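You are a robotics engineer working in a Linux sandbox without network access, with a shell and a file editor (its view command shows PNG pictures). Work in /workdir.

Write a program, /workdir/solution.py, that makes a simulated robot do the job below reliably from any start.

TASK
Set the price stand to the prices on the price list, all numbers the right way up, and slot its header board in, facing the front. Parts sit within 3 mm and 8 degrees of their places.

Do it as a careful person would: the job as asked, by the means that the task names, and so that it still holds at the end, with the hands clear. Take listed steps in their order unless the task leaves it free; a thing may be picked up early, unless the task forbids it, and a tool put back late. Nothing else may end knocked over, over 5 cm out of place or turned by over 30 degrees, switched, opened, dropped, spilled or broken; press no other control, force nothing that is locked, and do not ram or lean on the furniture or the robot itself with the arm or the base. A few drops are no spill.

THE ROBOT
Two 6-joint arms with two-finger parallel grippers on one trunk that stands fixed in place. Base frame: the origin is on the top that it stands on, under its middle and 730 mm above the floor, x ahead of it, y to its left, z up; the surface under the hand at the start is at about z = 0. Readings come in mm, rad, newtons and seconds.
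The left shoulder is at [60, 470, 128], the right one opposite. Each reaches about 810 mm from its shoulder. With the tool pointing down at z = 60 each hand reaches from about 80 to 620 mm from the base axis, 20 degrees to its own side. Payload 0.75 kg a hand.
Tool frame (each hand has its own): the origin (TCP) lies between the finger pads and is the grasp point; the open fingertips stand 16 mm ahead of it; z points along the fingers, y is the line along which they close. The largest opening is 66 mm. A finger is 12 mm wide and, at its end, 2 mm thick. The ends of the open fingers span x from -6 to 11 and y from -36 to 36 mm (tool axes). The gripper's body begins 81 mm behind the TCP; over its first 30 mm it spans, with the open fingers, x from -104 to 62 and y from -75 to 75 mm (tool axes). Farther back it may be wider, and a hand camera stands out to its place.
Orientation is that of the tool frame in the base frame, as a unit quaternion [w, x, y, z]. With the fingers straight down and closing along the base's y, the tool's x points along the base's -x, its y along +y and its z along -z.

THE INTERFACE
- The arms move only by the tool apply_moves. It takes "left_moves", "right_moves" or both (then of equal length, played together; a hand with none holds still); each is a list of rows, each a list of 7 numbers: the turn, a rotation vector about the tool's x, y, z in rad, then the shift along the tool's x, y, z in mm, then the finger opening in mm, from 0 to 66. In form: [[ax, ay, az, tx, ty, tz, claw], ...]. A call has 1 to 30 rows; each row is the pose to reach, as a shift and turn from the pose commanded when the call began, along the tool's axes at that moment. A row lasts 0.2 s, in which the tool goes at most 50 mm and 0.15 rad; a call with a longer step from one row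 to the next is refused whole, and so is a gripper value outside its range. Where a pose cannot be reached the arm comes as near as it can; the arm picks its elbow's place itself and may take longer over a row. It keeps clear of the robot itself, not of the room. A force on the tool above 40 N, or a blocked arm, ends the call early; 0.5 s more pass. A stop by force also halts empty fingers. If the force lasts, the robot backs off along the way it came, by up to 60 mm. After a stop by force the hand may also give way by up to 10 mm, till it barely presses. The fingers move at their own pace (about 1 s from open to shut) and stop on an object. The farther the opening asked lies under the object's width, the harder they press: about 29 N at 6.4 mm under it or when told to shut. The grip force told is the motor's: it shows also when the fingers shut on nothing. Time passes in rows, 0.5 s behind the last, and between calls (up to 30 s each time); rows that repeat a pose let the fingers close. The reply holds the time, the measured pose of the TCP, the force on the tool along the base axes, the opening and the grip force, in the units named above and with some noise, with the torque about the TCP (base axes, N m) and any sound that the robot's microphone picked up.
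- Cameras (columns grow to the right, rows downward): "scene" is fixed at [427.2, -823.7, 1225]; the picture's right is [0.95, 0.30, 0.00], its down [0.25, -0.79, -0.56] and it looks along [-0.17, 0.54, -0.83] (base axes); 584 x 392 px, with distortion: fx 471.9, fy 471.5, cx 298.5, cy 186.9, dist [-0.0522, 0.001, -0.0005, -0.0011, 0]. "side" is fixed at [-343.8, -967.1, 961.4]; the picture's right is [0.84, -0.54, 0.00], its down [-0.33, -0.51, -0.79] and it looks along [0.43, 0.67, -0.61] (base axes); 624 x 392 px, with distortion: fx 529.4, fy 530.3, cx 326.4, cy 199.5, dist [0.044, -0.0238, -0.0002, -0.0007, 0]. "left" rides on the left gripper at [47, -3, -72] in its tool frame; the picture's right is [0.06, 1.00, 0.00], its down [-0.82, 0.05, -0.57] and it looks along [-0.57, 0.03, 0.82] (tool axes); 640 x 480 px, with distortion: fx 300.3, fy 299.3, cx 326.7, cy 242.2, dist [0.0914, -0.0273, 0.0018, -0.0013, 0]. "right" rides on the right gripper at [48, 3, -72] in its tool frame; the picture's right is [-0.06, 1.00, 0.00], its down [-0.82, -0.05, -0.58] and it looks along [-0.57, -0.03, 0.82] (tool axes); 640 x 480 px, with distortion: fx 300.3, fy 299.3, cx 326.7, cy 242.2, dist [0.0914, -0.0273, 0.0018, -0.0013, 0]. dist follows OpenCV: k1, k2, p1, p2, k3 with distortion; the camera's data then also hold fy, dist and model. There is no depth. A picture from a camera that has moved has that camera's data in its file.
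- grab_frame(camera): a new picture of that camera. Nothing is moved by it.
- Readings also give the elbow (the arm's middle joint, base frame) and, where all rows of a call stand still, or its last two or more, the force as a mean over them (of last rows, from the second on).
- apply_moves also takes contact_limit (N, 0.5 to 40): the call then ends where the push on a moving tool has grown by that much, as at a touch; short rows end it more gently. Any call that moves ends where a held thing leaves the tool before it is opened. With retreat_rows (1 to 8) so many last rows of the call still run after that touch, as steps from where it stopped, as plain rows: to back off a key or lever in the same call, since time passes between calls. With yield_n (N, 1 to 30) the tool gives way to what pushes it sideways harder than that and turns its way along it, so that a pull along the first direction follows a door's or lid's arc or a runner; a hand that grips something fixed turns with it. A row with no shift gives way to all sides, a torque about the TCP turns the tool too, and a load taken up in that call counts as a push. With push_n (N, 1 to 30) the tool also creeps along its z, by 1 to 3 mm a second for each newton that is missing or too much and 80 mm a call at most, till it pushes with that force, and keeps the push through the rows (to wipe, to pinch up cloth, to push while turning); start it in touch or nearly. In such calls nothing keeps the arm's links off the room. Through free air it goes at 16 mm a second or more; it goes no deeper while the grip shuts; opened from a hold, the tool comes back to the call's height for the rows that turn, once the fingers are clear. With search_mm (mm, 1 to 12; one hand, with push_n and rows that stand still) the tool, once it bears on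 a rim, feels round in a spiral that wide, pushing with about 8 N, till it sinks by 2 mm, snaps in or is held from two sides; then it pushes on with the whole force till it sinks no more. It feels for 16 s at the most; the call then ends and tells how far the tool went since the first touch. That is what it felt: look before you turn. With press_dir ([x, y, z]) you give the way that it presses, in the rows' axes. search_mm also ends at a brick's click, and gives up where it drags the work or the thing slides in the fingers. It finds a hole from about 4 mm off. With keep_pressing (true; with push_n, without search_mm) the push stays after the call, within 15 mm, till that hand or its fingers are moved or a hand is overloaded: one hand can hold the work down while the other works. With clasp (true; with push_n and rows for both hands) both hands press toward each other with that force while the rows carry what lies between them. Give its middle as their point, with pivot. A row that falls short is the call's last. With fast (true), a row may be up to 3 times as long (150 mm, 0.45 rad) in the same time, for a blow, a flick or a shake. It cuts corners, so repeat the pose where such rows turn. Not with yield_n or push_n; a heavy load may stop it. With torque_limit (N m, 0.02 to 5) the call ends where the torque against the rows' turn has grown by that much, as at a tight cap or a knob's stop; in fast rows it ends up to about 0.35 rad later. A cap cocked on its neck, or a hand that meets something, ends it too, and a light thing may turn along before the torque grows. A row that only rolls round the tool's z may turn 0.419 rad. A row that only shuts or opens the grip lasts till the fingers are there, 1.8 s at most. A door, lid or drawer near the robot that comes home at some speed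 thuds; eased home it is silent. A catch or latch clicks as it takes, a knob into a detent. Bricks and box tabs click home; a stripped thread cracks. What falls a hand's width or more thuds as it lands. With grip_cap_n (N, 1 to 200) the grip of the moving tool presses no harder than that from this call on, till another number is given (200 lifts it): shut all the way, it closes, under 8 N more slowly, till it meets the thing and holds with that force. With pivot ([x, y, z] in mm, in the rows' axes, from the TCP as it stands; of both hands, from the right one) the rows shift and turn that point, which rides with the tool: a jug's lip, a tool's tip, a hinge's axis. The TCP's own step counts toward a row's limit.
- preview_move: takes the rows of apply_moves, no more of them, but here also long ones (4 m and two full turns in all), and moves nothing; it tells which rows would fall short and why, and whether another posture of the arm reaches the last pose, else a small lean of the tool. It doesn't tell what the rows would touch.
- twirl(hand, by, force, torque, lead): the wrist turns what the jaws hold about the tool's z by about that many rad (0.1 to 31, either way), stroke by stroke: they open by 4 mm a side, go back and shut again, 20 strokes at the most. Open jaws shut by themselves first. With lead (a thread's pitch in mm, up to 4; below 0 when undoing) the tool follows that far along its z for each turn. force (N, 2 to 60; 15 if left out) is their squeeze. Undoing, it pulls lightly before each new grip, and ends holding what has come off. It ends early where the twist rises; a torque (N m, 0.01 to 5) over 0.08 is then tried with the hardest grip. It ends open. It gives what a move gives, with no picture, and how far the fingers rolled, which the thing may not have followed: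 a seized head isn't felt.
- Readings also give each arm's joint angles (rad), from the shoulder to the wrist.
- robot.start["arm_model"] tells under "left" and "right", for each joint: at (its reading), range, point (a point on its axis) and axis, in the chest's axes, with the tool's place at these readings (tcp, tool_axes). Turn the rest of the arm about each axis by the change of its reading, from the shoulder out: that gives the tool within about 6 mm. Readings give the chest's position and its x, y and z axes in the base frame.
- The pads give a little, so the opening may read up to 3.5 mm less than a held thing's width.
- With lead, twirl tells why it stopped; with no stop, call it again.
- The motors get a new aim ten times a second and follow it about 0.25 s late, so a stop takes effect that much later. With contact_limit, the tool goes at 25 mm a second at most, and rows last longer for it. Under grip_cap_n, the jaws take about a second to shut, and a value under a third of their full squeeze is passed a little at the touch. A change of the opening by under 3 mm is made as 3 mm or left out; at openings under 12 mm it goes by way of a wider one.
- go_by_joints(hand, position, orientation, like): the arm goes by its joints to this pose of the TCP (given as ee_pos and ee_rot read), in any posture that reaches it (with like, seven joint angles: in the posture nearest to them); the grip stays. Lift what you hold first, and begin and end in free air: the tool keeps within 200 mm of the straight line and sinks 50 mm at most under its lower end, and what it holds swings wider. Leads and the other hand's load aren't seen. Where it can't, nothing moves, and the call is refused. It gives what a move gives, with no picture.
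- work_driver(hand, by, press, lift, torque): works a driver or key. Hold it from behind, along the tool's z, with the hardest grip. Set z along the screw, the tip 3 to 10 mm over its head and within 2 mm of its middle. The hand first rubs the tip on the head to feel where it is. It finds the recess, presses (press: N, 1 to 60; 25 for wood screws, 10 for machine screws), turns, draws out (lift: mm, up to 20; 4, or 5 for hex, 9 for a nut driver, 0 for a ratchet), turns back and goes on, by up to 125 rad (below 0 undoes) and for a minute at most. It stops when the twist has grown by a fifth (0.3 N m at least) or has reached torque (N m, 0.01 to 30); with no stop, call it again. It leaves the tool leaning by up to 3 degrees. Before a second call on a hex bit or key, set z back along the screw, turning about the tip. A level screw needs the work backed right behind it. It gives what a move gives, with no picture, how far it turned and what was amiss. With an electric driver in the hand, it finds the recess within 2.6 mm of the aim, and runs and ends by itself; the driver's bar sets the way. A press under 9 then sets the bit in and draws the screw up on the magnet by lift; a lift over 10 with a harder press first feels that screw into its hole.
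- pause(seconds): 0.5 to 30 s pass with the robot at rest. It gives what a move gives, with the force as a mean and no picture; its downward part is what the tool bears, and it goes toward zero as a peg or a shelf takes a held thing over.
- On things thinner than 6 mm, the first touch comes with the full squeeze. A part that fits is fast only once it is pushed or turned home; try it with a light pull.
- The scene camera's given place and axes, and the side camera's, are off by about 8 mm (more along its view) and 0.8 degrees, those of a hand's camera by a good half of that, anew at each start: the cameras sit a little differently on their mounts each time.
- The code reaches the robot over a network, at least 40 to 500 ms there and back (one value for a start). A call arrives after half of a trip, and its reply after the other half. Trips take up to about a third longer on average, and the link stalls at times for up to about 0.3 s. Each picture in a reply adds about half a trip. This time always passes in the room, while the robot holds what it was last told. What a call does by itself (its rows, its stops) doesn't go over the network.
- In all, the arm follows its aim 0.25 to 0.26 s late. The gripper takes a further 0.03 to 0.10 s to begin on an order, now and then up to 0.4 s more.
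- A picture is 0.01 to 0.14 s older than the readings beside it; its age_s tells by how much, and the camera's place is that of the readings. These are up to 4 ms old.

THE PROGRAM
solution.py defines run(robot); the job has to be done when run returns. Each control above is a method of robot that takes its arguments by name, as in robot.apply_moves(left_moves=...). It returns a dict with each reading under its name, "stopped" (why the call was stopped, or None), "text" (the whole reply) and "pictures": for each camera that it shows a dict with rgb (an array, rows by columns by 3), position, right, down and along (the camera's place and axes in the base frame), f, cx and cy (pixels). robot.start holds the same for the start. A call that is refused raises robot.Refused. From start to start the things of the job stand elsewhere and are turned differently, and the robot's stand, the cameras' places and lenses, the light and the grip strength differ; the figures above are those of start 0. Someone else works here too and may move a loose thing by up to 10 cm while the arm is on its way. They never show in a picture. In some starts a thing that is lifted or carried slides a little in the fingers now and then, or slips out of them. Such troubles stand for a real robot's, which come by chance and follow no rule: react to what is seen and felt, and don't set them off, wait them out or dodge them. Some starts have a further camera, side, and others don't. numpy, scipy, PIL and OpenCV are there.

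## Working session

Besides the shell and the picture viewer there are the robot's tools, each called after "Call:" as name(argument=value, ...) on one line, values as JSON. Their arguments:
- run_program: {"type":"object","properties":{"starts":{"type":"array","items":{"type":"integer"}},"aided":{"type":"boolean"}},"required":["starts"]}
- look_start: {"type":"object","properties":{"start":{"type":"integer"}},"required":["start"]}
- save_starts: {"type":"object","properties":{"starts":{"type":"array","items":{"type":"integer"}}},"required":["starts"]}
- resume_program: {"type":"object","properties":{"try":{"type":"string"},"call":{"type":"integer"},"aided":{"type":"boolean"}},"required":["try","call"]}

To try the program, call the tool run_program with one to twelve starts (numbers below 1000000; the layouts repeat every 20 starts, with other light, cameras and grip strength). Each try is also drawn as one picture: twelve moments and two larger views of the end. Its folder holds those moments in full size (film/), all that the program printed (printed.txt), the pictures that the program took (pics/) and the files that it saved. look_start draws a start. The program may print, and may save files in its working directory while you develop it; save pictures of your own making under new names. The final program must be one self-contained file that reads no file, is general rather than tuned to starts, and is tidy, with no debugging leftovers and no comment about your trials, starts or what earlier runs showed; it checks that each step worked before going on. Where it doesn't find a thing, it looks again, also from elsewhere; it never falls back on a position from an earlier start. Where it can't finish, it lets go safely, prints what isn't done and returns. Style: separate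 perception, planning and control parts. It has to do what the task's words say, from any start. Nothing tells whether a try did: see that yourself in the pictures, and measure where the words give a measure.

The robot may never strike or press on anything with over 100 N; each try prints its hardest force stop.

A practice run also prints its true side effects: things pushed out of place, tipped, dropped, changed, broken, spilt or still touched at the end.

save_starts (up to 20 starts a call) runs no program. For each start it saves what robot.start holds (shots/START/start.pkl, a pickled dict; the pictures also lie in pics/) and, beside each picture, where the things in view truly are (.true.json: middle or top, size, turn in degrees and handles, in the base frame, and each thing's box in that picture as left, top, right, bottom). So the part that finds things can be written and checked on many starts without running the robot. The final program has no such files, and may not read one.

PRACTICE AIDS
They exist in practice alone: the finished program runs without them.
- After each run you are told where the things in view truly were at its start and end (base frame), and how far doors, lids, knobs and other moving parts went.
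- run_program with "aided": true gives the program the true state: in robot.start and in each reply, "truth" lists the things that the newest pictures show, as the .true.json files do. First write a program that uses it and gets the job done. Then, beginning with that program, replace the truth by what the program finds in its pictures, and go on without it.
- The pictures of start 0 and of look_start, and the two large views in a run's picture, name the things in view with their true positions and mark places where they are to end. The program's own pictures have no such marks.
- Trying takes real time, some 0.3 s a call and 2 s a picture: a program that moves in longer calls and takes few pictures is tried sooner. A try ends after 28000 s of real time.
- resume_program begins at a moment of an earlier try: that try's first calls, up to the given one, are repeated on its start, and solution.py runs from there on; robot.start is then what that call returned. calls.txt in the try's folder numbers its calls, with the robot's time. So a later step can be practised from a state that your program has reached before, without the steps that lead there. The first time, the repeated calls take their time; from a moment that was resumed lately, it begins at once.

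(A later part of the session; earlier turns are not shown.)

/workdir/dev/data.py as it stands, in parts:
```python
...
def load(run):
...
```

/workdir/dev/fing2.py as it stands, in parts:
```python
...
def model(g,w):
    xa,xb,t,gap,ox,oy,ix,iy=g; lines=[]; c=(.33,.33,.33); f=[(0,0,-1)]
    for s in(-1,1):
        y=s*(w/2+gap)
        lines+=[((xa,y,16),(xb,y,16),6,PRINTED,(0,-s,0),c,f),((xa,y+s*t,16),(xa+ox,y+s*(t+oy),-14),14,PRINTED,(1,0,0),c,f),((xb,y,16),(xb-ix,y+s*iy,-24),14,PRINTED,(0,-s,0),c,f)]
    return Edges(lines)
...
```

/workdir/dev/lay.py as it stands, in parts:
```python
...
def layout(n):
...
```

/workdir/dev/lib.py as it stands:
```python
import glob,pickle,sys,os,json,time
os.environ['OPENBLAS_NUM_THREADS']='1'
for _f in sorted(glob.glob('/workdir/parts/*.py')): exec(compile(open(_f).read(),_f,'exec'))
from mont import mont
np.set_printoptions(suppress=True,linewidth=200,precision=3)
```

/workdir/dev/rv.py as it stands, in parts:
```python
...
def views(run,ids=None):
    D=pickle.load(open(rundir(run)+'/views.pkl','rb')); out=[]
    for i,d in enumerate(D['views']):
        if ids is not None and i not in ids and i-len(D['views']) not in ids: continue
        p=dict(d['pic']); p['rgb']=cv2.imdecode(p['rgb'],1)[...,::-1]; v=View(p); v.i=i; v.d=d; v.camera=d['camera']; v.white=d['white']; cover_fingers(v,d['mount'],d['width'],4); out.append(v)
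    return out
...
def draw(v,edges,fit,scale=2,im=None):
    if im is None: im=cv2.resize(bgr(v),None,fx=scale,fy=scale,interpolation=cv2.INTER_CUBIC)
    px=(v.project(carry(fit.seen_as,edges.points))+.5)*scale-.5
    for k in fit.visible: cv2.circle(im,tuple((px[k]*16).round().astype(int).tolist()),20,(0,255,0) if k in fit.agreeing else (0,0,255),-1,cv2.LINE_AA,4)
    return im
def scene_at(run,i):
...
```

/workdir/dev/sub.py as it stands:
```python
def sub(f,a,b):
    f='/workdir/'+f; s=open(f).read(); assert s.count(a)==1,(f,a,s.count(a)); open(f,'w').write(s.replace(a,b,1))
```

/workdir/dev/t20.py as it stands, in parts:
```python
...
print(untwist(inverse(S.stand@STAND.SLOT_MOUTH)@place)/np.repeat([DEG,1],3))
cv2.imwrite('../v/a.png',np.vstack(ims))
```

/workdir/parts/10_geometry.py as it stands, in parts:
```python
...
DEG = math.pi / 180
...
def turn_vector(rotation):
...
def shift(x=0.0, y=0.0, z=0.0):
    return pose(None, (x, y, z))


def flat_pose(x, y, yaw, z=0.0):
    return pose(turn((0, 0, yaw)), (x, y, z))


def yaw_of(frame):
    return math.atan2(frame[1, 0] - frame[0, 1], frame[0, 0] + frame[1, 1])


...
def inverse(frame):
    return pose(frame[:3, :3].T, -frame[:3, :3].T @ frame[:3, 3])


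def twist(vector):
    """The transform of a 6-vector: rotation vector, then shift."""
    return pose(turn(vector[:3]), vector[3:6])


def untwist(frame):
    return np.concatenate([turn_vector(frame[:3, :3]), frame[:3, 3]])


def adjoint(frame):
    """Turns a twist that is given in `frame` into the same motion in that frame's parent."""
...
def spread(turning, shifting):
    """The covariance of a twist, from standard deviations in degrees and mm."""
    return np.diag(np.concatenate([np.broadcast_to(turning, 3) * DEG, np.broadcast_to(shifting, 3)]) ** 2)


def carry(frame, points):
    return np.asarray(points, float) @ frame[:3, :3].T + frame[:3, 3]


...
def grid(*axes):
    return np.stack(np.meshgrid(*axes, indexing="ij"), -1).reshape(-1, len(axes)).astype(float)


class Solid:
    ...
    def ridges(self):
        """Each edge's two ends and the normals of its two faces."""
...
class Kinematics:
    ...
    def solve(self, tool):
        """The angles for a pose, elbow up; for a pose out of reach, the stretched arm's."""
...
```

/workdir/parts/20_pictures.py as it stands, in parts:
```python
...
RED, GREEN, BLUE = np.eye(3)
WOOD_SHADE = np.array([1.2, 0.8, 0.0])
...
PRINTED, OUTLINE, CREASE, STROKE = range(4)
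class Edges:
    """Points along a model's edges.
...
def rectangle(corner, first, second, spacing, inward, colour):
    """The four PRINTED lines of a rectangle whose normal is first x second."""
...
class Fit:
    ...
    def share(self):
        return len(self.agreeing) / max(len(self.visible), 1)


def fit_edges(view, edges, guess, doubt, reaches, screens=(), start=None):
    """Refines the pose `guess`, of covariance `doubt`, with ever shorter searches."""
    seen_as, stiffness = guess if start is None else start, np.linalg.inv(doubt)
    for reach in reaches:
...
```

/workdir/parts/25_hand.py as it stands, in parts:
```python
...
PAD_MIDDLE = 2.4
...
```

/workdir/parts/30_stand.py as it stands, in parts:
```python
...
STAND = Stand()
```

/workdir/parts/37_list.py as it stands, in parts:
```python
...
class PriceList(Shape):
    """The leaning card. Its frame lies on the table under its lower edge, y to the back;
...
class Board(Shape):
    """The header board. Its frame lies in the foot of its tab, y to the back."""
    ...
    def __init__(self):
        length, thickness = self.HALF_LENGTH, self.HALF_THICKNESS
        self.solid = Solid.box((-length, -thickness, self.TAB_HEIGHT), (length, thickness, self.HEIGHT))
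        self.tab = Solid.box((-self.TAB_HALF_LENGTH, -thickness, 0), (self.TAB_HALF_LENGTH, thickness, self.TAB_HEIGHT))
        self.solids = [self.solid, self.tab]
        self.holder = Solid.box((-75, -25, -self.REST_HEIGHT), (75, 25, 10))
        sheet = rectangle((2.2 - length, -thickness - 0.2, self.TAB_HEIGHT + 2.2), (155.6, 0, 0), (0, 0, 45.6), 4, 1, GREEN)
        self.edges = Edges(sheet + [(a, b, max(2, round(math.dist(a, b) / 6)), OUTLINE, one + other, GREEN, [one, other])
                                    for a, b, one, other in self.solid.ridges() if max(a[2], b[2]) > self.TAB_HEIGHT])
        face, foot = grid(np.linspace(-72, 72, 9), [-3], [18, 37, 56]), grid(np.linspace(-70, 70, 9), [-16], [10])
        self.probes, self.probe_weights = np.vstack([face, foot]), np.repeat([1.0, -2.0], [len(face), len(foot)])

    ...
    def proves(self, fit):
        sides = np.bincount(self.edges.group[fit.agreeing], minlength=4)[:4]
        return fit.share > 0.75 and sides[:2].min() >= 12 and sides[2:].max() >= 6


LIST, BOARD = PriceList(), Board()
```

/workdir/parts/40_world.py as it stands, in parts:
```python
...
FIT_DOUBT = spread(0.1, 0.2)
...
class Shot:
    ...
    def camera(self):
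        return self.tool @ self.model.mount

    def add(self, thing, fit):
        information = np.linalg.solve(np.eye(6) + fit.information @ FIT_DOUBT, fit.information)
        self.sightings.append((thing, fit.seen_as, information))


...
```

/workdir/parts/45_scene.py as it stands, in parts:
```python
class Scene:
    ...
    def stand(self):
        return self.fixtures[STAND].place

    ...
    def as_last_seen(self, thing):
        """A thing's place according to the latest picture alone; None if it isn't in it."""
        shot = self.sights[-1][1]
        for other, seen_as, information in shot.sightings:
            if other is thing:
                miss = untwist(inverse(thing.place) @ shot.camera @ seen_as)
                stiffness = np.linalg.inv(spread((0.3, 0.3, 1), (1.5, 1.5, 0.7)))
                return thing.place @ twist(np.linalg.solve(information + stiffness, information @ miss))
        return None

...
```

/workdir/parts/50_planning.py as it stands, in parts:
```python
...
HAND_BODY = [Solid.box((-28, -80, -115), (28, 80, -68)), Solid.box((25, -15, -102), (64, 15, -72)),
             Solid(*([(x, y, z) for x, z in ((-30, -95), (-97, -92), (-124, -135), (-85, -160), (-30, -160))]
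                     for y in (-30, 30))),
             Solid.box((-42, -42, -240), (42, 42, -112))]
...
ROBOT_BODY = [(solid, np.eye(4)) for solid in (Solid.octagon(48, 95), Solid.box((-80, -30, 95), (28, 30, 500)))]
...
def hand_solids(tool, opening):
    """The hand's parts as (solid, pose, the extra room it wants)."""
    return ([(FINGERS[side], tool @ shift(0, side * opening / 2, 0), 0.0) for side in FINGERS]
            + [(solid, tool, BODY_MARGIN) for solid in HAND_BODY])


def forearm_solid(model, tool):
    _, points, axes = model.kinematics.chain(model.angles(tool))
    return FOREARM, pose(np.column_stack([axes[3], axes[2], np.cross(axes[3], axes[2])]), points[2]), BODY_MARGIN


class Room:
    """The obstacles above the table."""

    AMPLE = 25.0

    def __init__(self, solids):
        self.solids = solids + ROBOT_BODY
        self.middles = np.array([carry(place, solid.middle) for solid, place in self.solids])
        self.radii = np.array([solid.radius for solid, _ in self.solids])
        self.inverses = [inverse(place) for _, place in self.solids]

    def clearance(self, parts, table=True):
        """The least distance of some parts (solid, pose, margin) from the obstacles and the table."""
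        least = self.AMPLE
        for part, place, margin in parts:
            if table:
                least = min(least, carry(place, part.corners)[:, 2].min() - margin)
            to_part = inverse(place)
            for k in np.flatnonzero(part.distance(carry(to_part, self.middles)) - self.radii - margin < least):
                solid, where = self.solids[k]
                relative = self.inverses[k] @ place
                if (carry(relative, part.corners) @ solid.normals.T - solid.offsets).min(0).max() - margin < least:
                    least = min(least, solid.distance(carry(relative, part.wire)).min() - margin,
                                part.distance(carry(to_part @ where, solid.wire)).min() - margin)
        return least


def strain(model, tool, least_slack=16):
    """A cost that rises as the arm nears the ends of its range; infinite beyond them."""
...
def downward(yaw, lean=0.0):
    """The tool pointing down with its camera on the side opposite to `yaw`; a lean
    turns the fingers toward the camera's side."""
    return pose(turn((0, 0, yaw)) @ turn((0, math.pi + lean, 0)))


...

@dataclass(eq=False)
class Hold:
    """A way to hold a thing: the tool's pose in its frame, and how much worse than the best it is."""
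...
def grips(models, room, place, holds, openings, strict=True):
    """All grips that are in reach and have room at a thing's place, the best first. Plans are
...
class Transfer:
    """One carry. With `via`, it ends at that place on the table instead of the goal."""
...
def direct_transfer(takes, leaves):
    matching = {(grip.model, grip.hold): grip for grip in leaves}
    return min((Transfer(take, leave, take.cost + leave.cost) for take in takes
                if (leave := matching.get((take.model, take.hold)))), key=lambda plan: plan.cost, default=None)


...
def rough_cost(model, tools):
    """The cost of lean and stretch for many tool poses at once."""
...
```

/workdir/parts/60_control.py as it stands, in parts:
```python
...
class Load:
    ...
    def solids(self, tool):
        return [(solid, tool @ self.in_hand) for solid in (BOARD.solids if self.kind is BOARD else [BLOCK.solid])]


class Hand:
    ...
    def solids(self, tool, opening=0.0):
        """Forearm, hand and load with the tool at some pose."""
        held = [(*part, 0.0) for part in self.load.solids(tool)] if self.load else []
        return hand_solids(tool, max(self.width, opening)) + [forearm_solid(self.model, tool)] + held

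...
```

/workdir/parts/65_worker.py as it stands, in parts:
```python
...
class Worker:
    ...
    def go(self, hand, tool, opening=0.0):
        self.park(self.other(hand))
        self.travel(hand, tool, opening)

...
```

View /workdir/v/a.png

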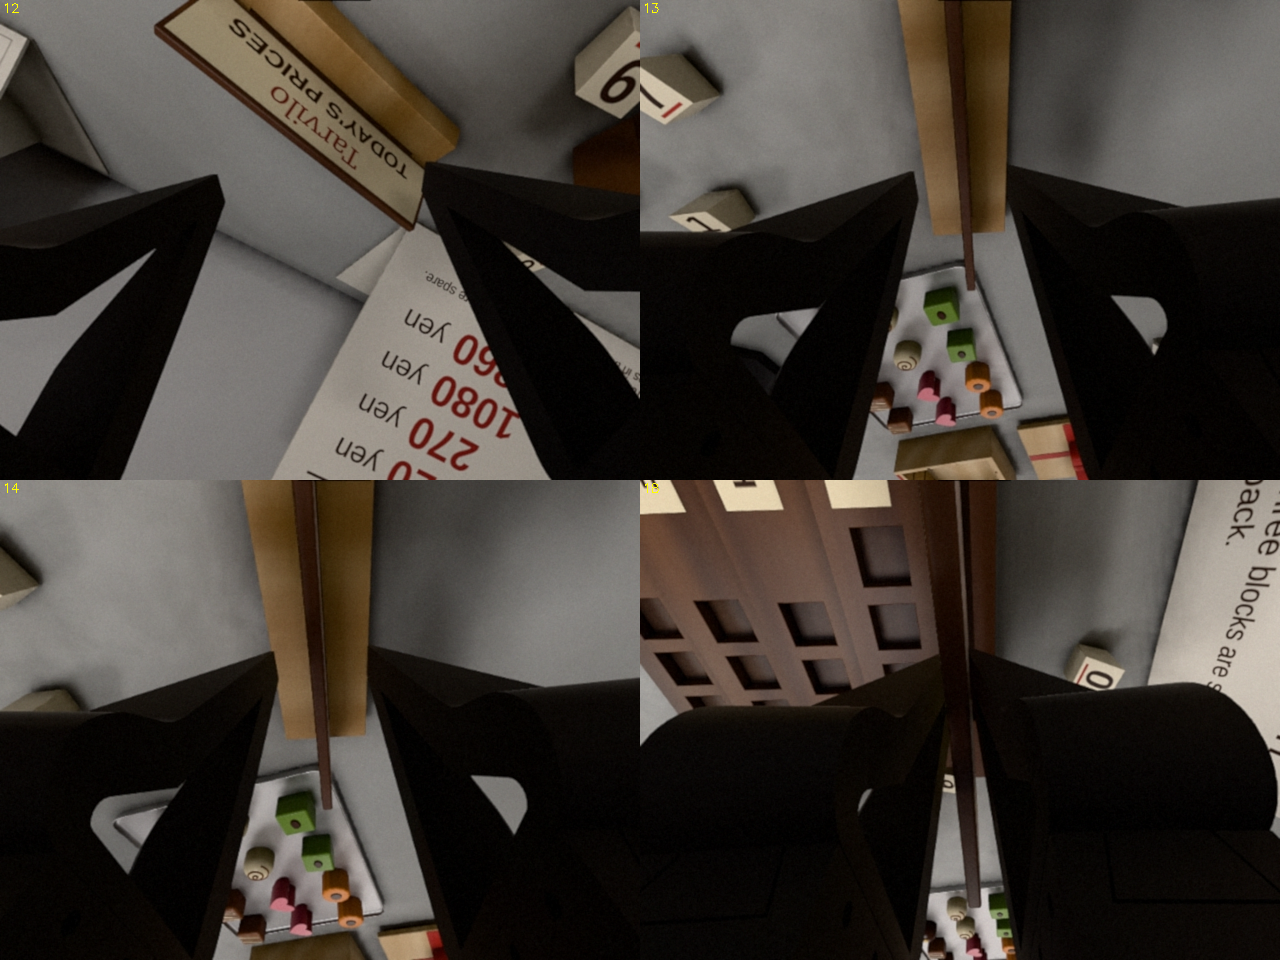

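```bash
cd /workdir && for d in runs/011* runs/012*; do echo $d; grep -nE '> take|!!!' $d/log.txt | cut -c1-75 | awk '{n++; if ($0 ~ /!!!/) print n, $0}'; done; sed -n 30,75p runs/012_start108/log.txt | cut -c1-200; cat dev/sub.py
```

```text
runs/011_start2
runs/012_start100
5 176:113  228.2   !!! Setback the block has gone
12 335:218  444.0   !!! Setback the block wasn't gripped
16 407:267  545.2   !!! Setback the block wasn't gripped
18 427:284  594.2   !!! Setback the block wasn't gripped
23 647:405  888.4 !!! Stuck a block is missing or out of reach
runs/012_start101
11 592:333  709.7   !!! Setback the block didn't go in
13 835:432  963.6   !!! Setback the block didn't go in
runs/012_start108
runs/012_start114
11 401:272  551.6   !!! Setback the block has gone
 27   62.2   . follow l P(270.0,60.0,240.0 yaw171.4 tilt168.5) err [0.8, -0.7, -1.5] 0.22 F [6.0, -13.0, 5.0] w 66.10
 28   62.2   PIC 10 left
 29   66.9   . follow l P(270.0,270.0,240.0 yaw171.4 tilt168.5) err [-1.1, -0.4, 2.3] 0.33 F [4.0, -6.0, 4.0] w 66.10
 30   66.9   PIC 11 left
 30   66.9     sees  slip [0.0, 0.0, 0.0] [0.0, 0.0, 0.0]
 30   66.9     sees 3 slip [0.0, 0.0, 0.0] [0.0, 0.0, -0.0]
 30   66.9     sees 3 0 0 5 4 2 slip [-0.0, -0.0, 0.0] [-0.0, -0.1, 0.2]
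 30   66.9     sees 0 5 4 2 8 6 slip [-0.1, -0.1, 0.0] [-0.1, 0.1, 0.0]
 30   66.9     sees 2 0 4 3 6 8 0 0 slip [0.0, 0.0, 0.0] [-0.0, -0.1, -0.4]
 30   66.9     sees 2 0 4 3 8 slip [-0.0, -0.0, 0.1] [0.1, -0.0, -0.1]
 30   66.9     < map_anew price stand P(335.4,-87.7,1.6 yaw-93.4 tilt0.3) = <price stand P(335.4,-87.7,0.0 yaw-93.4 tilt0.0)> 
 30   66.9   < find price stand = True cpu1.9
 30   66.9   < find price list = True 
 30   66.9     < map_anew header board P(429.0,-363.8,7.3 yaw-86.2 tilt0.8) = <header board P(429.0,-363.8,8.0 yaw-86.2 tilt0.0)> 
 30   66.9   < find header board = True 
 30   66.9 < survey = None cpu8.0
 30   66.9 > read_prices
 30   66.9 < read_prices = {(0, 0): 0, (0, 1): 7, (0, 2): 2, (1, 0): 0, (1, 1): 2, (1, 2): 3, (2, 0): 0, (2, 1): 6, (2, 2): 8, (3, 0): 0, (3, 1): 8, (3, 2): 0, (3, 3): 1} 
 30   66.9 < choose = [<0 P(289.5,181.0,-0.0 yaw-24.5 tilt0.0)> [0 0] T(G(L P(-6.4,0.0,29.2 yaw-0.0 tilt157.5) o42 c0.52) o29 c2.14 via None)] cpu1.1
 30   66.9 > take <0 P(289.5,181.0,-0.0 yaw-24.5 tilt0.0)> G(L P(-6.4,0.0,29.2 yaw-0.0 tilt157.5) o42 c0.52)
 31   80.6   . follow l P(283.6,183.6,73.2 yaw-24.5 tilt157.5) err [-0.5, 0.4, -1.1] 0.15 F [0.0, -1.0, 4.0] w 42.00
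 32   80.6   PIC 12 left
 32   80.6     sees 3 2 4 0 slip [0.1, -0.1, 0.0] [0.1, -0.2, 0.1]
 33   83.4   . follow l P(282.9,183.9,61.6 yaw-24.3 tilt157.5) err [-0.1, 0.2, -1.3] 0.24 F [2.0, -2.0, 5.0] w 42.00
 34   85.3   . sink_to l P(282.9,183.9,55.6 yaw-24.3 tilt157.5) err [-0.7, -0.1, 0.9] 0.40 F [2.0, -1.0, 4.0] w 42.00
 35   87.1   . sink_to l P(282.9,183.9,51.6 yaw-24.3 tilt157.5) err [-0.5, -1.4, -0.3] 0.57 F [1.0, -1.0, 4.0] w 42.00
 36   89.1   . sink_to l P(282.9,183.9,29.6 yaw-24.3 tilt157.5) err [-1.1, -0.4, -0.0] 1.00 F [1.0, -2.0, 4.0] w 42.00
 38   93.3   . follow l P(281.7,183.4,54.3 yaw-25.1 tilt157.6) err [-1.2, 0.2, -1.5] 0.25 F [-0.0, 2.0, -7.0] w 21.00
 38   93.3 < take = None 
 38   93.3 > insert left [0 0]
 40  105.3   . follow l P(244.2,-143.5,76.2 yaw-94.2 tilt157.6) err [-0.2, 0.2, 0.3] 0.29 F [2.0, -4.0, 3.0] w 21.00
 41  105.3     PIC 13 left
 41  105.3       sees price stand slip [0.1, -0.1, 0.1] [0.3, 0.1, 0.2]
 41  105.3       block track 0 Fit(55/55 P(-2.5,-16.3,117.4 yaw-87.1 tilt167.5)) [0.1, 0.7, -0.6, -0.1, -0.1, -0.3] 0.96
 41  105.3   < measure_load left = True P(-4.5,0.1,29.7 yaw-0.2 tilt156.8) 
 42  108.2   . follow l P(244.3,-143.0,61.5 yaw-93.5 tilt156.8) err [1.2, 0.9, -7.6] 0.56 F [4.0, -13.0, 1.0] w 21.00
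 43  110.0   . sink_to l P(244.3,-143.0,55.5 yaw-93.5 tilt156.8) err [-0.1, 0.6, -2.4] 0.49 F [2.0, -6.0, 1.0] w 21.00
 44  111.9   . sink_to l P(244.3,-143.0,51.5 yaw-93.5 tilt156.8) err [-0.5, 0.4, 1.6] 0.49 F [0.0, 0.0, 1.0] w 21.00
 45  113.8   . lower l P(244.3,-143.0,41.5 yaw-93.5 tilt156.8) err [0.6, -1.8, 8.2] 0.79 F [2.0, -4.0, 4.0] w 21.00
 46  115.9   . follow l P(244.9,-144.8,74.7 yaw-93.1 tilt156.4) err [0.5, 1.0, -8.0] 0.86 F [-0.0, 1.0, -6.0] w 21.00
 47  118.0   . follow l P(244.3,-143.1,76.4 yaw-93.5 tilt156.8) err [0.1, 0.9, -6.3] 0.63 F [2.0, -9.0, -4.0] w 21.00
 48  118.0     PIC 14 left
 48  118.0       sees price stand slip [0.1, -0.1, 0.1] [0.2, 0.1, 0.2]
 48  118.0       block track 0 Fit(55/55 P(-2.5,-16.3,117.4 yaw-87.1 tilt167.5)) [-0.0, -0.0, -0.0, 0.0, -0.0, -0.0] 0.96
 48  118.0   < measure_load left = True P(-4.5,0.2,29.7 yaw-0.2 tilt156.8) 
 49  120.8   . follow l P(244.3,-143.0,61.5 yaw-93.5 tilt156.8) err [0.8, 0.2, -0.6] 0.16 F [1.0, -5.0, 3.0] w 21.00
def sub(f,a,b):
    f='/workdir/'+f; s=open(f).read(); assert s.count(a)==1,(f,a,s.count(a)); open(f,'w').write(s.replace(a,b,1))
```

```bash
cd /workdir/dev && python3 - <<'E'
from sub import sub
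sub('parts/10_geometry.py','''def carry(frame, points):''','''def spread_about(frame, turning, shifting):
    """The same for a twist about the origin and along the axes of `frame`."""
    return adjoint(frame) @ spread(turning, shifting) @ adjoint(frame).T


def blend(place, doubt, measured, information):
    """A pose and its covariance after a measurement of it."""
    doubt = np.linalg.inv(np.linalg.inv(doubt) + information)
    return place @ twist(doubt @ information @ untwist(inverse(place) @ measured)), doubt


def carry(frame, points):''')
sub('parts/20_pictures.py','''        return len(self.agreeing) / max(len(self.visible), 1)
''','''        return len(self.agreeing) / max(len(self.visible), 1)

    def information_with(self, doubt):
        """The information that is left with some further covariance."""
        return np.linalg.solve(np.eye(6) + self.information @ doubt, self.information)
''')
sub('parts/40_world.py','''        information = np.linalg.solve(np.eye(6) + fit.information @ FIT_DOUBT, fit.information)
        self.sightings.append((thing, fit.seen_as, information))''','''        self.sightings.append((thing, fit.seen_as, fit.information_with(FIT_DOUBT)))''')
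sub('parts/45_scene.py','''                miss = untwist(inverse(thing.place) @ shot.camera @ seen_as)
                stiffness = np.linalg.inv(spread((0.3, 0.3, 1), (1.5, 1.5, 0.7)))
                return thing.place @ twist(np.linalg.solve(information + stiffness, information @ miss))''','''                return blend(thing.place, spread((0.3, 0.3, 1), (1.5, 1.5, 0.7)), shot.camera @ seen_as, information)[0]''')
sub('parts/37_list.py','''        self.edges = Edges(sheet + [(a, b, max(2, round(math.dist(a, b) / 6)), OUTLINE, one + other, GREEN, [one, other])
                                    for a, b, one, other in self.solid.ridges() if max(a[2], b[2]) > self.TAB_HEIGHT])''','''        ridges = ([ridge for ridge in self.solid.ridges() if max(ridge[0][2], ridge[1][2]) > self.TAB_HEIGHT]
                  + [ridge for ridge in self.tab.ridges() if min(ridge[0][2], ridge[1][2]) == 0 and with_tab])
        self.edges = Edges(sheet + [(a, b, max(3, round(math.dist(a, b) / 6)), OUTLINE, one + other, GREEN, [one, other])
                                    for a, b, one, other in ridges])''') if 0 else None
sub('parts/37_list.py','''        return fit.share > 0.75 and sides[:2].min() >= 12 and sides[2:].max() >= 6


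LIST, BOARD = PriceList(), Board()''','''        sheet = (self.edges.kind[fit.visible] == PRINTED).sum()
        return sides.sum() > 0.8 * sheet and sides[:2].min() >= 12 and sides[2:].max() >= 6


class BoardTop(Shape):
    """The board's upper edge: all of it that a camera sees whose fingers straddle it."""

    def __init__(self):
        corner = np.array([-BOARD.HALF_LENGTH, -BOARD.HALF_THICKNESS, BOARD.HEIGHT])
        self.edges = Edges(rectangle(corner, corner * (-2, 0, 0), corner * (0, -2, 0), 2.5, -1, WOOD_SHADE))

    def proves(self, fit):
        return fit.share > 0.6 and np.bincount(self.edges.group[fit.agreeing], minlength=2)[:2].min() >= 10


LIST, BOARD = PriceList(), Board()
BOARD_TOP = BoardTop()''')
sub('parts/50_planning.py','''                least = min(least, carry(place, part.corners)[:, 2].min() - margin)''','''                _, ys, zs = carry(place, part.corners).T
                least = min(least, (zs - margin - (margin > 0) * (np.abs(ys) > self.SIDES) * self.CLUTTER).min())''')
sub('parts/50_planning.py','''    """The obstacles above the table."""

    AMPLE = 25.0
''','''    """The obstacles above the table. Far out to its sides, where low things lie that aren't
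    mapped, the hand's body keeps higher."""

    AMPLE, SIDES, CLUTTER = 25.0, 370.0, 25.0
''')
E
cat > t21.py <<'E'
from rv import *
ims=[]
for v in views('013*',[13,14,15,16,17,18]):
    d=v.d
    if d['load']: place=d['tool']@d['load'][1]; doubt=spread_about(inverse(d['load'][1])@shift(PAD_MIDDLE,0,11),(.3,.5,.5),(1,.5,1))
    else: place=scene_at('013*',13)[0].fixtures[BOARD].place; doubt=spread((1,.5,4),(6,6,1.5))
    fit=fit_edges(v,BOARD_TOP.edges,inverse(v.camera)@place,doubt,(8,4,2) if d['load'] else (20,12,6,3,2))
    print(v.i,len(fit.agreeing),len(fit.visible),BOARD_TOP.proves(fit),untwist(inverse(place)@v.camera@fit.seen_as)/np.repeat([DEG,1],3))
    ims.append(draw(v,BOARD_TOP.edges,fit,2)[:,520:780])
cv2.imwrite('../v/a.png',np.hstack(ims))
E
python3 t21.py
```

```text
13 77 102 True [ 0.016  0.072 -0.345 -3.545 -2.478  4.044]
14 103 104 True [ 0.035 -0.057 -0.128 -0.246 -2.61   1.385]
15 97 106 True [ 0.046 -0.433 -0.136  5.247 -2.575  0.792]
16 78 85 True [ 0.048 -0.334  0.266  0.398 -2.179  0.866]
17 64 82 True [-0.024 -0.413  0.354  0.558  0.104  0.593]
18 82 84 True [-0.007 -0.35   0.357  0.868  0.065  0.445]
```

View /workdir/v/a.png

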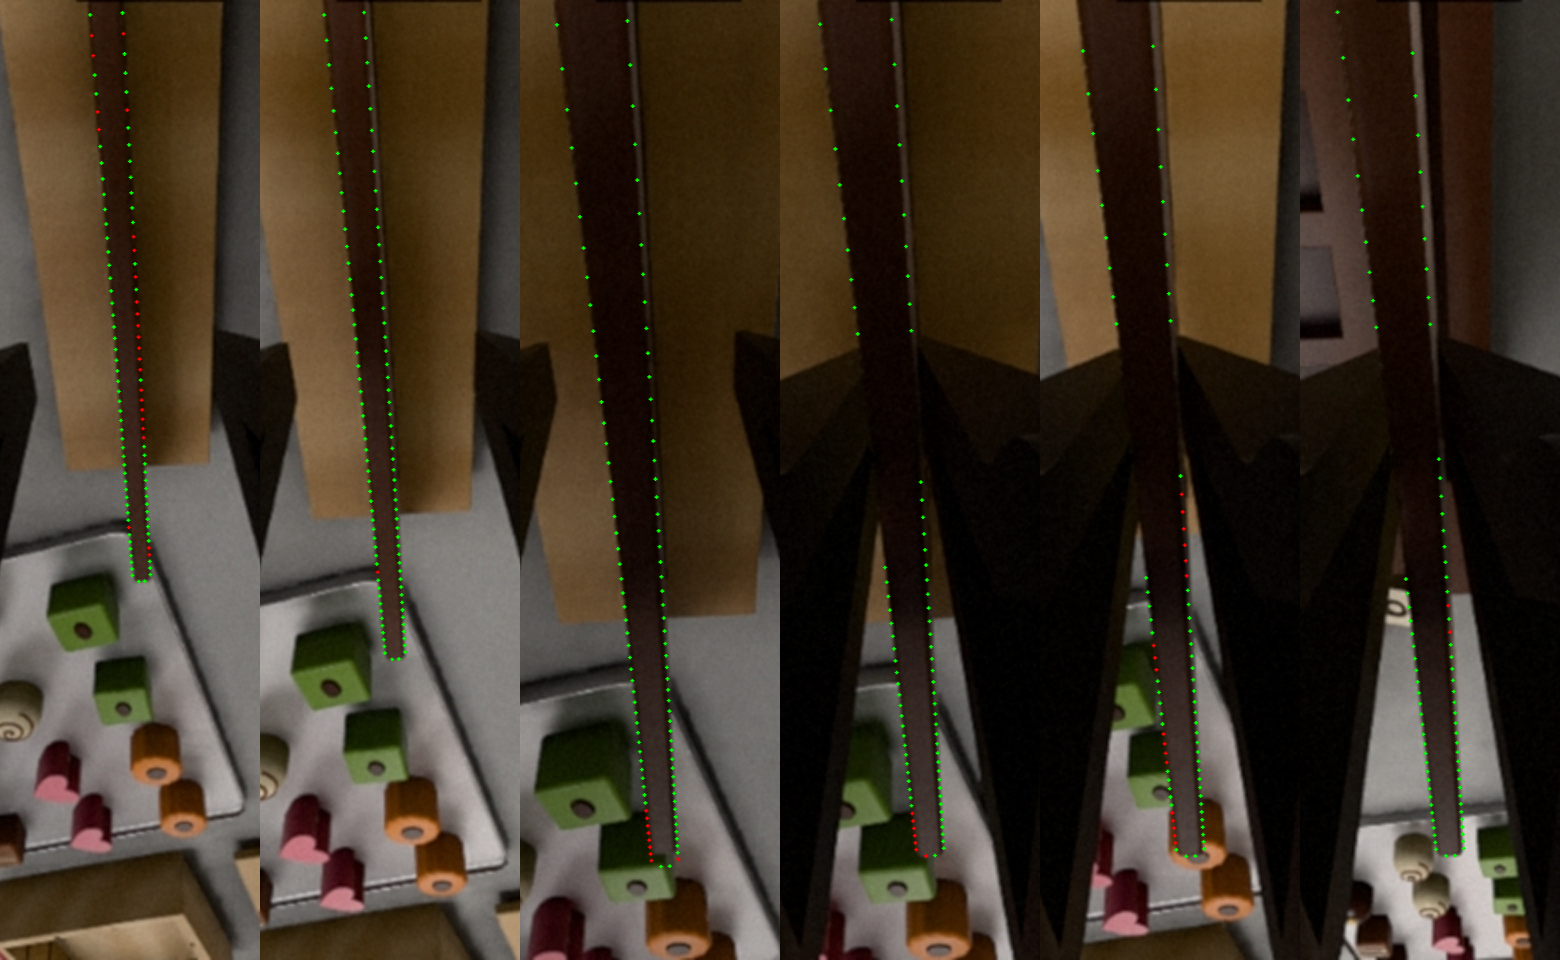

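```bash
cd /workdir && cat > parts/55_handover.py <<'E'
# ======================================================================
# Planning: holding the board, and passing it from hand to hand
# ======================================================================

def clear_of_board(tool):
    return Room([(BOARD.solid, np.eye(4))], ()).clearance([(solid, tool, 0.0) for solid in HAND_BODY], table=False) > 6


BOARD_HOLDS = [Hold(tool, (x / 70) ** 2)
               for x, flip, lean in grid((0, -30, 30, -55, 55), (0, math.pi), np.arange(-50, 51, 10) * DEG)
               if clear_of_board(tool := shift(x, 0, 40) @ downward(flip, lean) @ shift(-PAD_MIDDLE, 0, -11))]
PINCHING = (30, 18)


def backed(tool, distance):
    return tool @ shift(0, 0, -distance)


def hands_fit(giving, taking):
    """Whether two hands have room side by side at their holds, also while they come and go."""
    return all(Room([part[:2] for part in hand_solids(backed(giving.tool, one), PINCHING[0])], ())
               .clearance(hand_solids(backed(taking.tool, other), PINCHING[0]), table=False) > 22
               for one, other in ((0, 0), (50, 0), (0, 50)))


def handed_transfer(room, takes, leaves):
    """The best way to pass the board in the air, at `via`, to a hand that can slot it in."""
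    vias = np.array([flat_pose(x, y, yaw * DEG, z) @ twist(np.array([roll * DEG, 0, 0, 0, 0, 0]))
                     @ twist(np.array([0, pitch * DEG, 0, 0, 0, 0])) for x, y, z, yaw, roll, pitch in
                     grid((260, 330), (-70, 0, 70), (130, 170), np.arange(0, 360, 30), (-45, 0, 45), (-25, 0, 25))])
    costs = {grip: rough_cost(grip.model, vias @ grip.hold.tool) for grip in takes + leaves}
    pairs = [(take.cost + 2 * leave.cost + (costs[take] + costs[leave]).min() / 2, take, leave)
             for take in takes for leave in leaves if take.model is not leave.model]
    for cost, take, leave in sorted(pairs, key=lambda pair: pair[0]):
        if cost == math.inf or not hands_fit(take.hold, leave.hold):
            continue
        for via in vias[np.argsort(costs[take] + costs[leave])[:60]]:
            tools = [(grip.model, via @ grip.hold.tool) for grip in (take, leave)]
            if all(strain(model, backed(tool, back)) < 0.7 for model, tool in tools for back in (0, 60)):
                one, other = (hand_solids(tool, PINCHING[0]) + [forearm_solid(model, tool)] for model, tool in tools)
                if min(room.clearance(one + other + [(BOARD.solid, via, 0.0)]),
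                       Room([part[:2] for part in one]).clearance(other)) > 18:
                    return Transfer(take, leave, cost, via)
    return None
E
cd dev && python3 - <<'E'
from sub import sub
sub('parts/50_planning.py','''    def __init__(self, solids):
        self.solids = solids + ROBOT_BODY''','''    def __init__(self, solids, body=ROBOT_BODY):
        self.solids = [*solids, *body]''')
sub('parts/50_planning.py','''@dataclass
class Grip:''','''@dataclass(eq=False)
class Grip:''')
E
cat > t22.py <<'E'
from lay import *
L=pickle.load(open('lists.pkl','rb'))
for n in range(20):
    S,M,s,T=layout(n)
    lt=[t for (nm,c),t in T.items() if 'list' in nm]
    if n==0: print(len(BOARD_HOLDS),lt,{k:(v[:3,3],yaw_of(v)/DEG) if hasattr(v,'shape') else type(v) for k,v in L.items()})
E
python3 t22.py
```

```text
94 [] {'005_start0': <class 'tuple'>, '005_start4': <class 'tuple'>, '005_start9': <class 'tuple'>, '005_start14': <class 'tuple'>, '005_start17': <class 'tuple'>, '005_start18': <class 'tuple'>}
```

```bash
cd /workdir/dev && cat > t22.py <<'E'
from lay import *
def g(x): T=x.hold.tool; return f"{'L' if x.model.kinematics.shoulder[1]>0 else 'R'} x{carry(T,(PAD_MIDDLE,0,11))[0]:.0f} f{int(T[1,1]<0)} l{math.asin(-T[2,0])/DEG:.0f} c{x.cost:.2f}"
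for n in range(20):
    S,M,s,T=layout(n); t=time.time()
    room=Room(S.solids([BOARD]))
    takes=grips(M,room,S.fixtures[BOARD].place,BOARD_HOLDS,PINCHING); leaves=grips(M,room,S.stand@STAND.SLOT_SEAT,BOARD_HOLDS,PINCHING)
    d=direct_transfer(takes,leaves); t1=time.time()
    h=handed_transfer(room,takes,leaves)
    print(n,len(takes),len(leaves),d and (g(d.take),g(d.leave)),'|',h and (g(h.take),g(h.leave),round(h.cost,2),h.via[:3,3],(turn_vector(h.via[:3,:3])/DEG).round()),round(t1-t,1),round(time.time()-t1,1))
E
python3 t22.py
```

```text
0 91 81 ('R x0 f0 l-10 c0.11', 'R x0 f0 l-10 c0.14') | ('R x55 f0 l-10 c0.72', 'L x-55 f1 l-20 c1.29', np.float64(3.51), array([330.,   0., 130.]), array([  0.,   0., -90.])) 0.1 0.2
1 88 98 ('R x0 f0 l0 c0.02', 'R x0 f0 l0 c0.02') | ('R x-55 f1 l0 c0.64', 'L x55 f0 l-30 c2.04', np.float64(5.0), array([330.,  70., 170.]), array([ 20., -20.,  88.])) 0.1 0.2
2 91 90 ('R x0 f0 l-10 c0.19', 'R x0 f0 l-10 c0.64') | ('R x55 f0 l-20 c1.40', 'L x-55 f1 l-10 c0.72', np.float64(3.06), array([330.,   0., 130.]), array([  0.,   0., -90.])) 0.1 0.9
3 88 66 ('R x30 f0 l-30 c0.97', 'R x30 f0 l-30 c2.12') | ('R x55 f0 l-20 c0.98', 'L x-55 f1 l-10 c0.72', np.float64(2.64), array([330.,   0., 130.]), array([  0.,   0., -90.])) 0.1 0.8
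4 96 94 ('L x-55 f0 l50 c3.35', 'L x-55 f0 l50 c2.76') | ('R x55 f0 l-20 c0.98', 'L x-55 f1 l-10 c0.72', np.float64(2.64), array([330.,   0., 130.]), array([  0.,   0., -90.])) 0.1 1.7
5 47 86 ('R x30 f0 l-30 c0.97', 'R x30 f0 l-30 c1.59') | ('R x55 f0 l-20 c0.98', 'L x-55 f1 l-10 c0.72', np.float64(2.64), array([330.,   0., 130.]), array([  0.,   0., -90.])) 0.1 0.6
6 87 60 ('R x30 f0 l-10 c0.29', 'R x30 f0 l-10 c0.45') | ('R x55 f0 l-10 c0.72', 'L x-55 f1 l-20 c1.42', np.float64(3.77), array([330.,   0., 130.]), array([  0.,   0., -90.])) 0.1 0.2
7 88 107 ('R x0 f0 l0 c0.02', 'R x0 f0 l0 c0.02') | ('R x-55 f1 l0 c0.64', 'L x55 f0 l-30 c1.76', np.float64(4.43), array([330.,  70., 170.]), array([ 20., -20.,  88.])) 0.1 0.2
8 89 74 ('R x0 f0 l0 c0.02', 'R x0 f0 l0 c0.18') | ('R x55 f0 l0 c0.64', 'L x-55 f1 l-30 c1.86', np.float64(4.63), array([330.,  70., 130.]), array([ 20.,  20., -88.])) 0.1 0.1
9 92 66 ('R x30 f0 l-20 c0.55', 'R x30 f0 l-20 c1.45') | ('R x55 f0 l-20 c0.98', 'L x-55 f1 l-10 c0.72', np.float64(2.64), array([330.,   0., 130.]), array([  0.,   0., -90.])) 0.1 0.6
10 94 79 None | ('R x55 f0 l-20 c0.98', 'L x-55 f1 l-10 c0.72', np.float64(2.64), array([330.,   0., 130.]), array([  0.,   0., -90.])) 0.1 1.6
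11 88 99 ('R x0 f0 l0 c0.02', 'R x0 f0 l0 c0.02') | ('R x-55 f1 l0 c0.64', 'L x55 f0 l-30 c2.07', np.float64(5.06), array([330.,  70., 170.]), array([ 20., -20.,  88.])) 0.1 0.2
12 80 57 ('R x30 f0 l-30 c1.03', 'R x30 f0 l-30 c1.40') | ('R x55 f0 l-20 c0.98', 'L x-55 f1 l-10 c0.79', np.float64(2.76), array([330.,   0., 130.]), array([  0.,   0., -90.])) 0.1 0.4
13 89 60 ('R x30 f0 l-20 c0.55', 'R x30 f0 l-20 c1.66') | ('R x55 f0 l-20 c0.98', 'L x-55 f1 l-10 c0.72', np.float64(2.64), array([330.,   0., 130.]), array([  0.,   0., -90.])) 0.1 0.5
14 94 121 ('R x0 f0 l0 c0.02', 'R x0 f0 l0 c0.07') | ('R x-55 f1 l-20 c0.98', 'L x55 f0 l-10 c0.72', np.float64(2.64), array([330.,   0., 130.]), array([ 0.,  0., 90.])) 0.1 1.2
15 88 95 ('R x30 f0 l-10 c0.29', 'R x30 f0 l-10 c0.37') | ('R x55 f0 l-20 c0.98', 'L x-55 f1 l-10 c0.72', np.float64(2.64), array([330.,   0., 130.]), array([  0.,   0., -90.])) 0.1 0.8
16 91 81 ('R x0 f0 l-10 c0.11', 'R x0 f0 l-10 c0.18') | ('R x55 f0 l-10 c0.72', 'L x-55 f1 l-20 c0.99', np.float64(2.91), array([330.,   0., 130.]), array([  0.,   0., -90.])) 0.1 0.3
17 88 116 ('R x0 f0 l0 c0.03', 'R x0 f0 l0 c0.02') | ('R x-55 f1 l0 c0.64', 'L x55 f0 l-30 c1.54', np.float64(4.0), array([330.,  70., 170.]), array([ 20., -20.,  88.])) 0.1 0.2
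18 90 99 ('R x30 f0 l-20 c0.55', 'R x30 f0 l-20 c1.22') | ('R x55 f0 l-20 c0.98', 'L x-55 f1 l-10 c0.72', np.float64(2.64), array([330.,   0., 130.]), array([  0.,   0., -90.])) 0.1 1.4
19 89 98 ('R x0 f0 l0 c0.02', 'R x0 f0 l0 c0.02') | ('R x55 f0 l-10 c0.72', 'L x-55 f1 l-20 c1.09', np.float64(3.12), array([330.,   0., 130.]), array([  0.,   0., -90.])) 0.1 0.2
```

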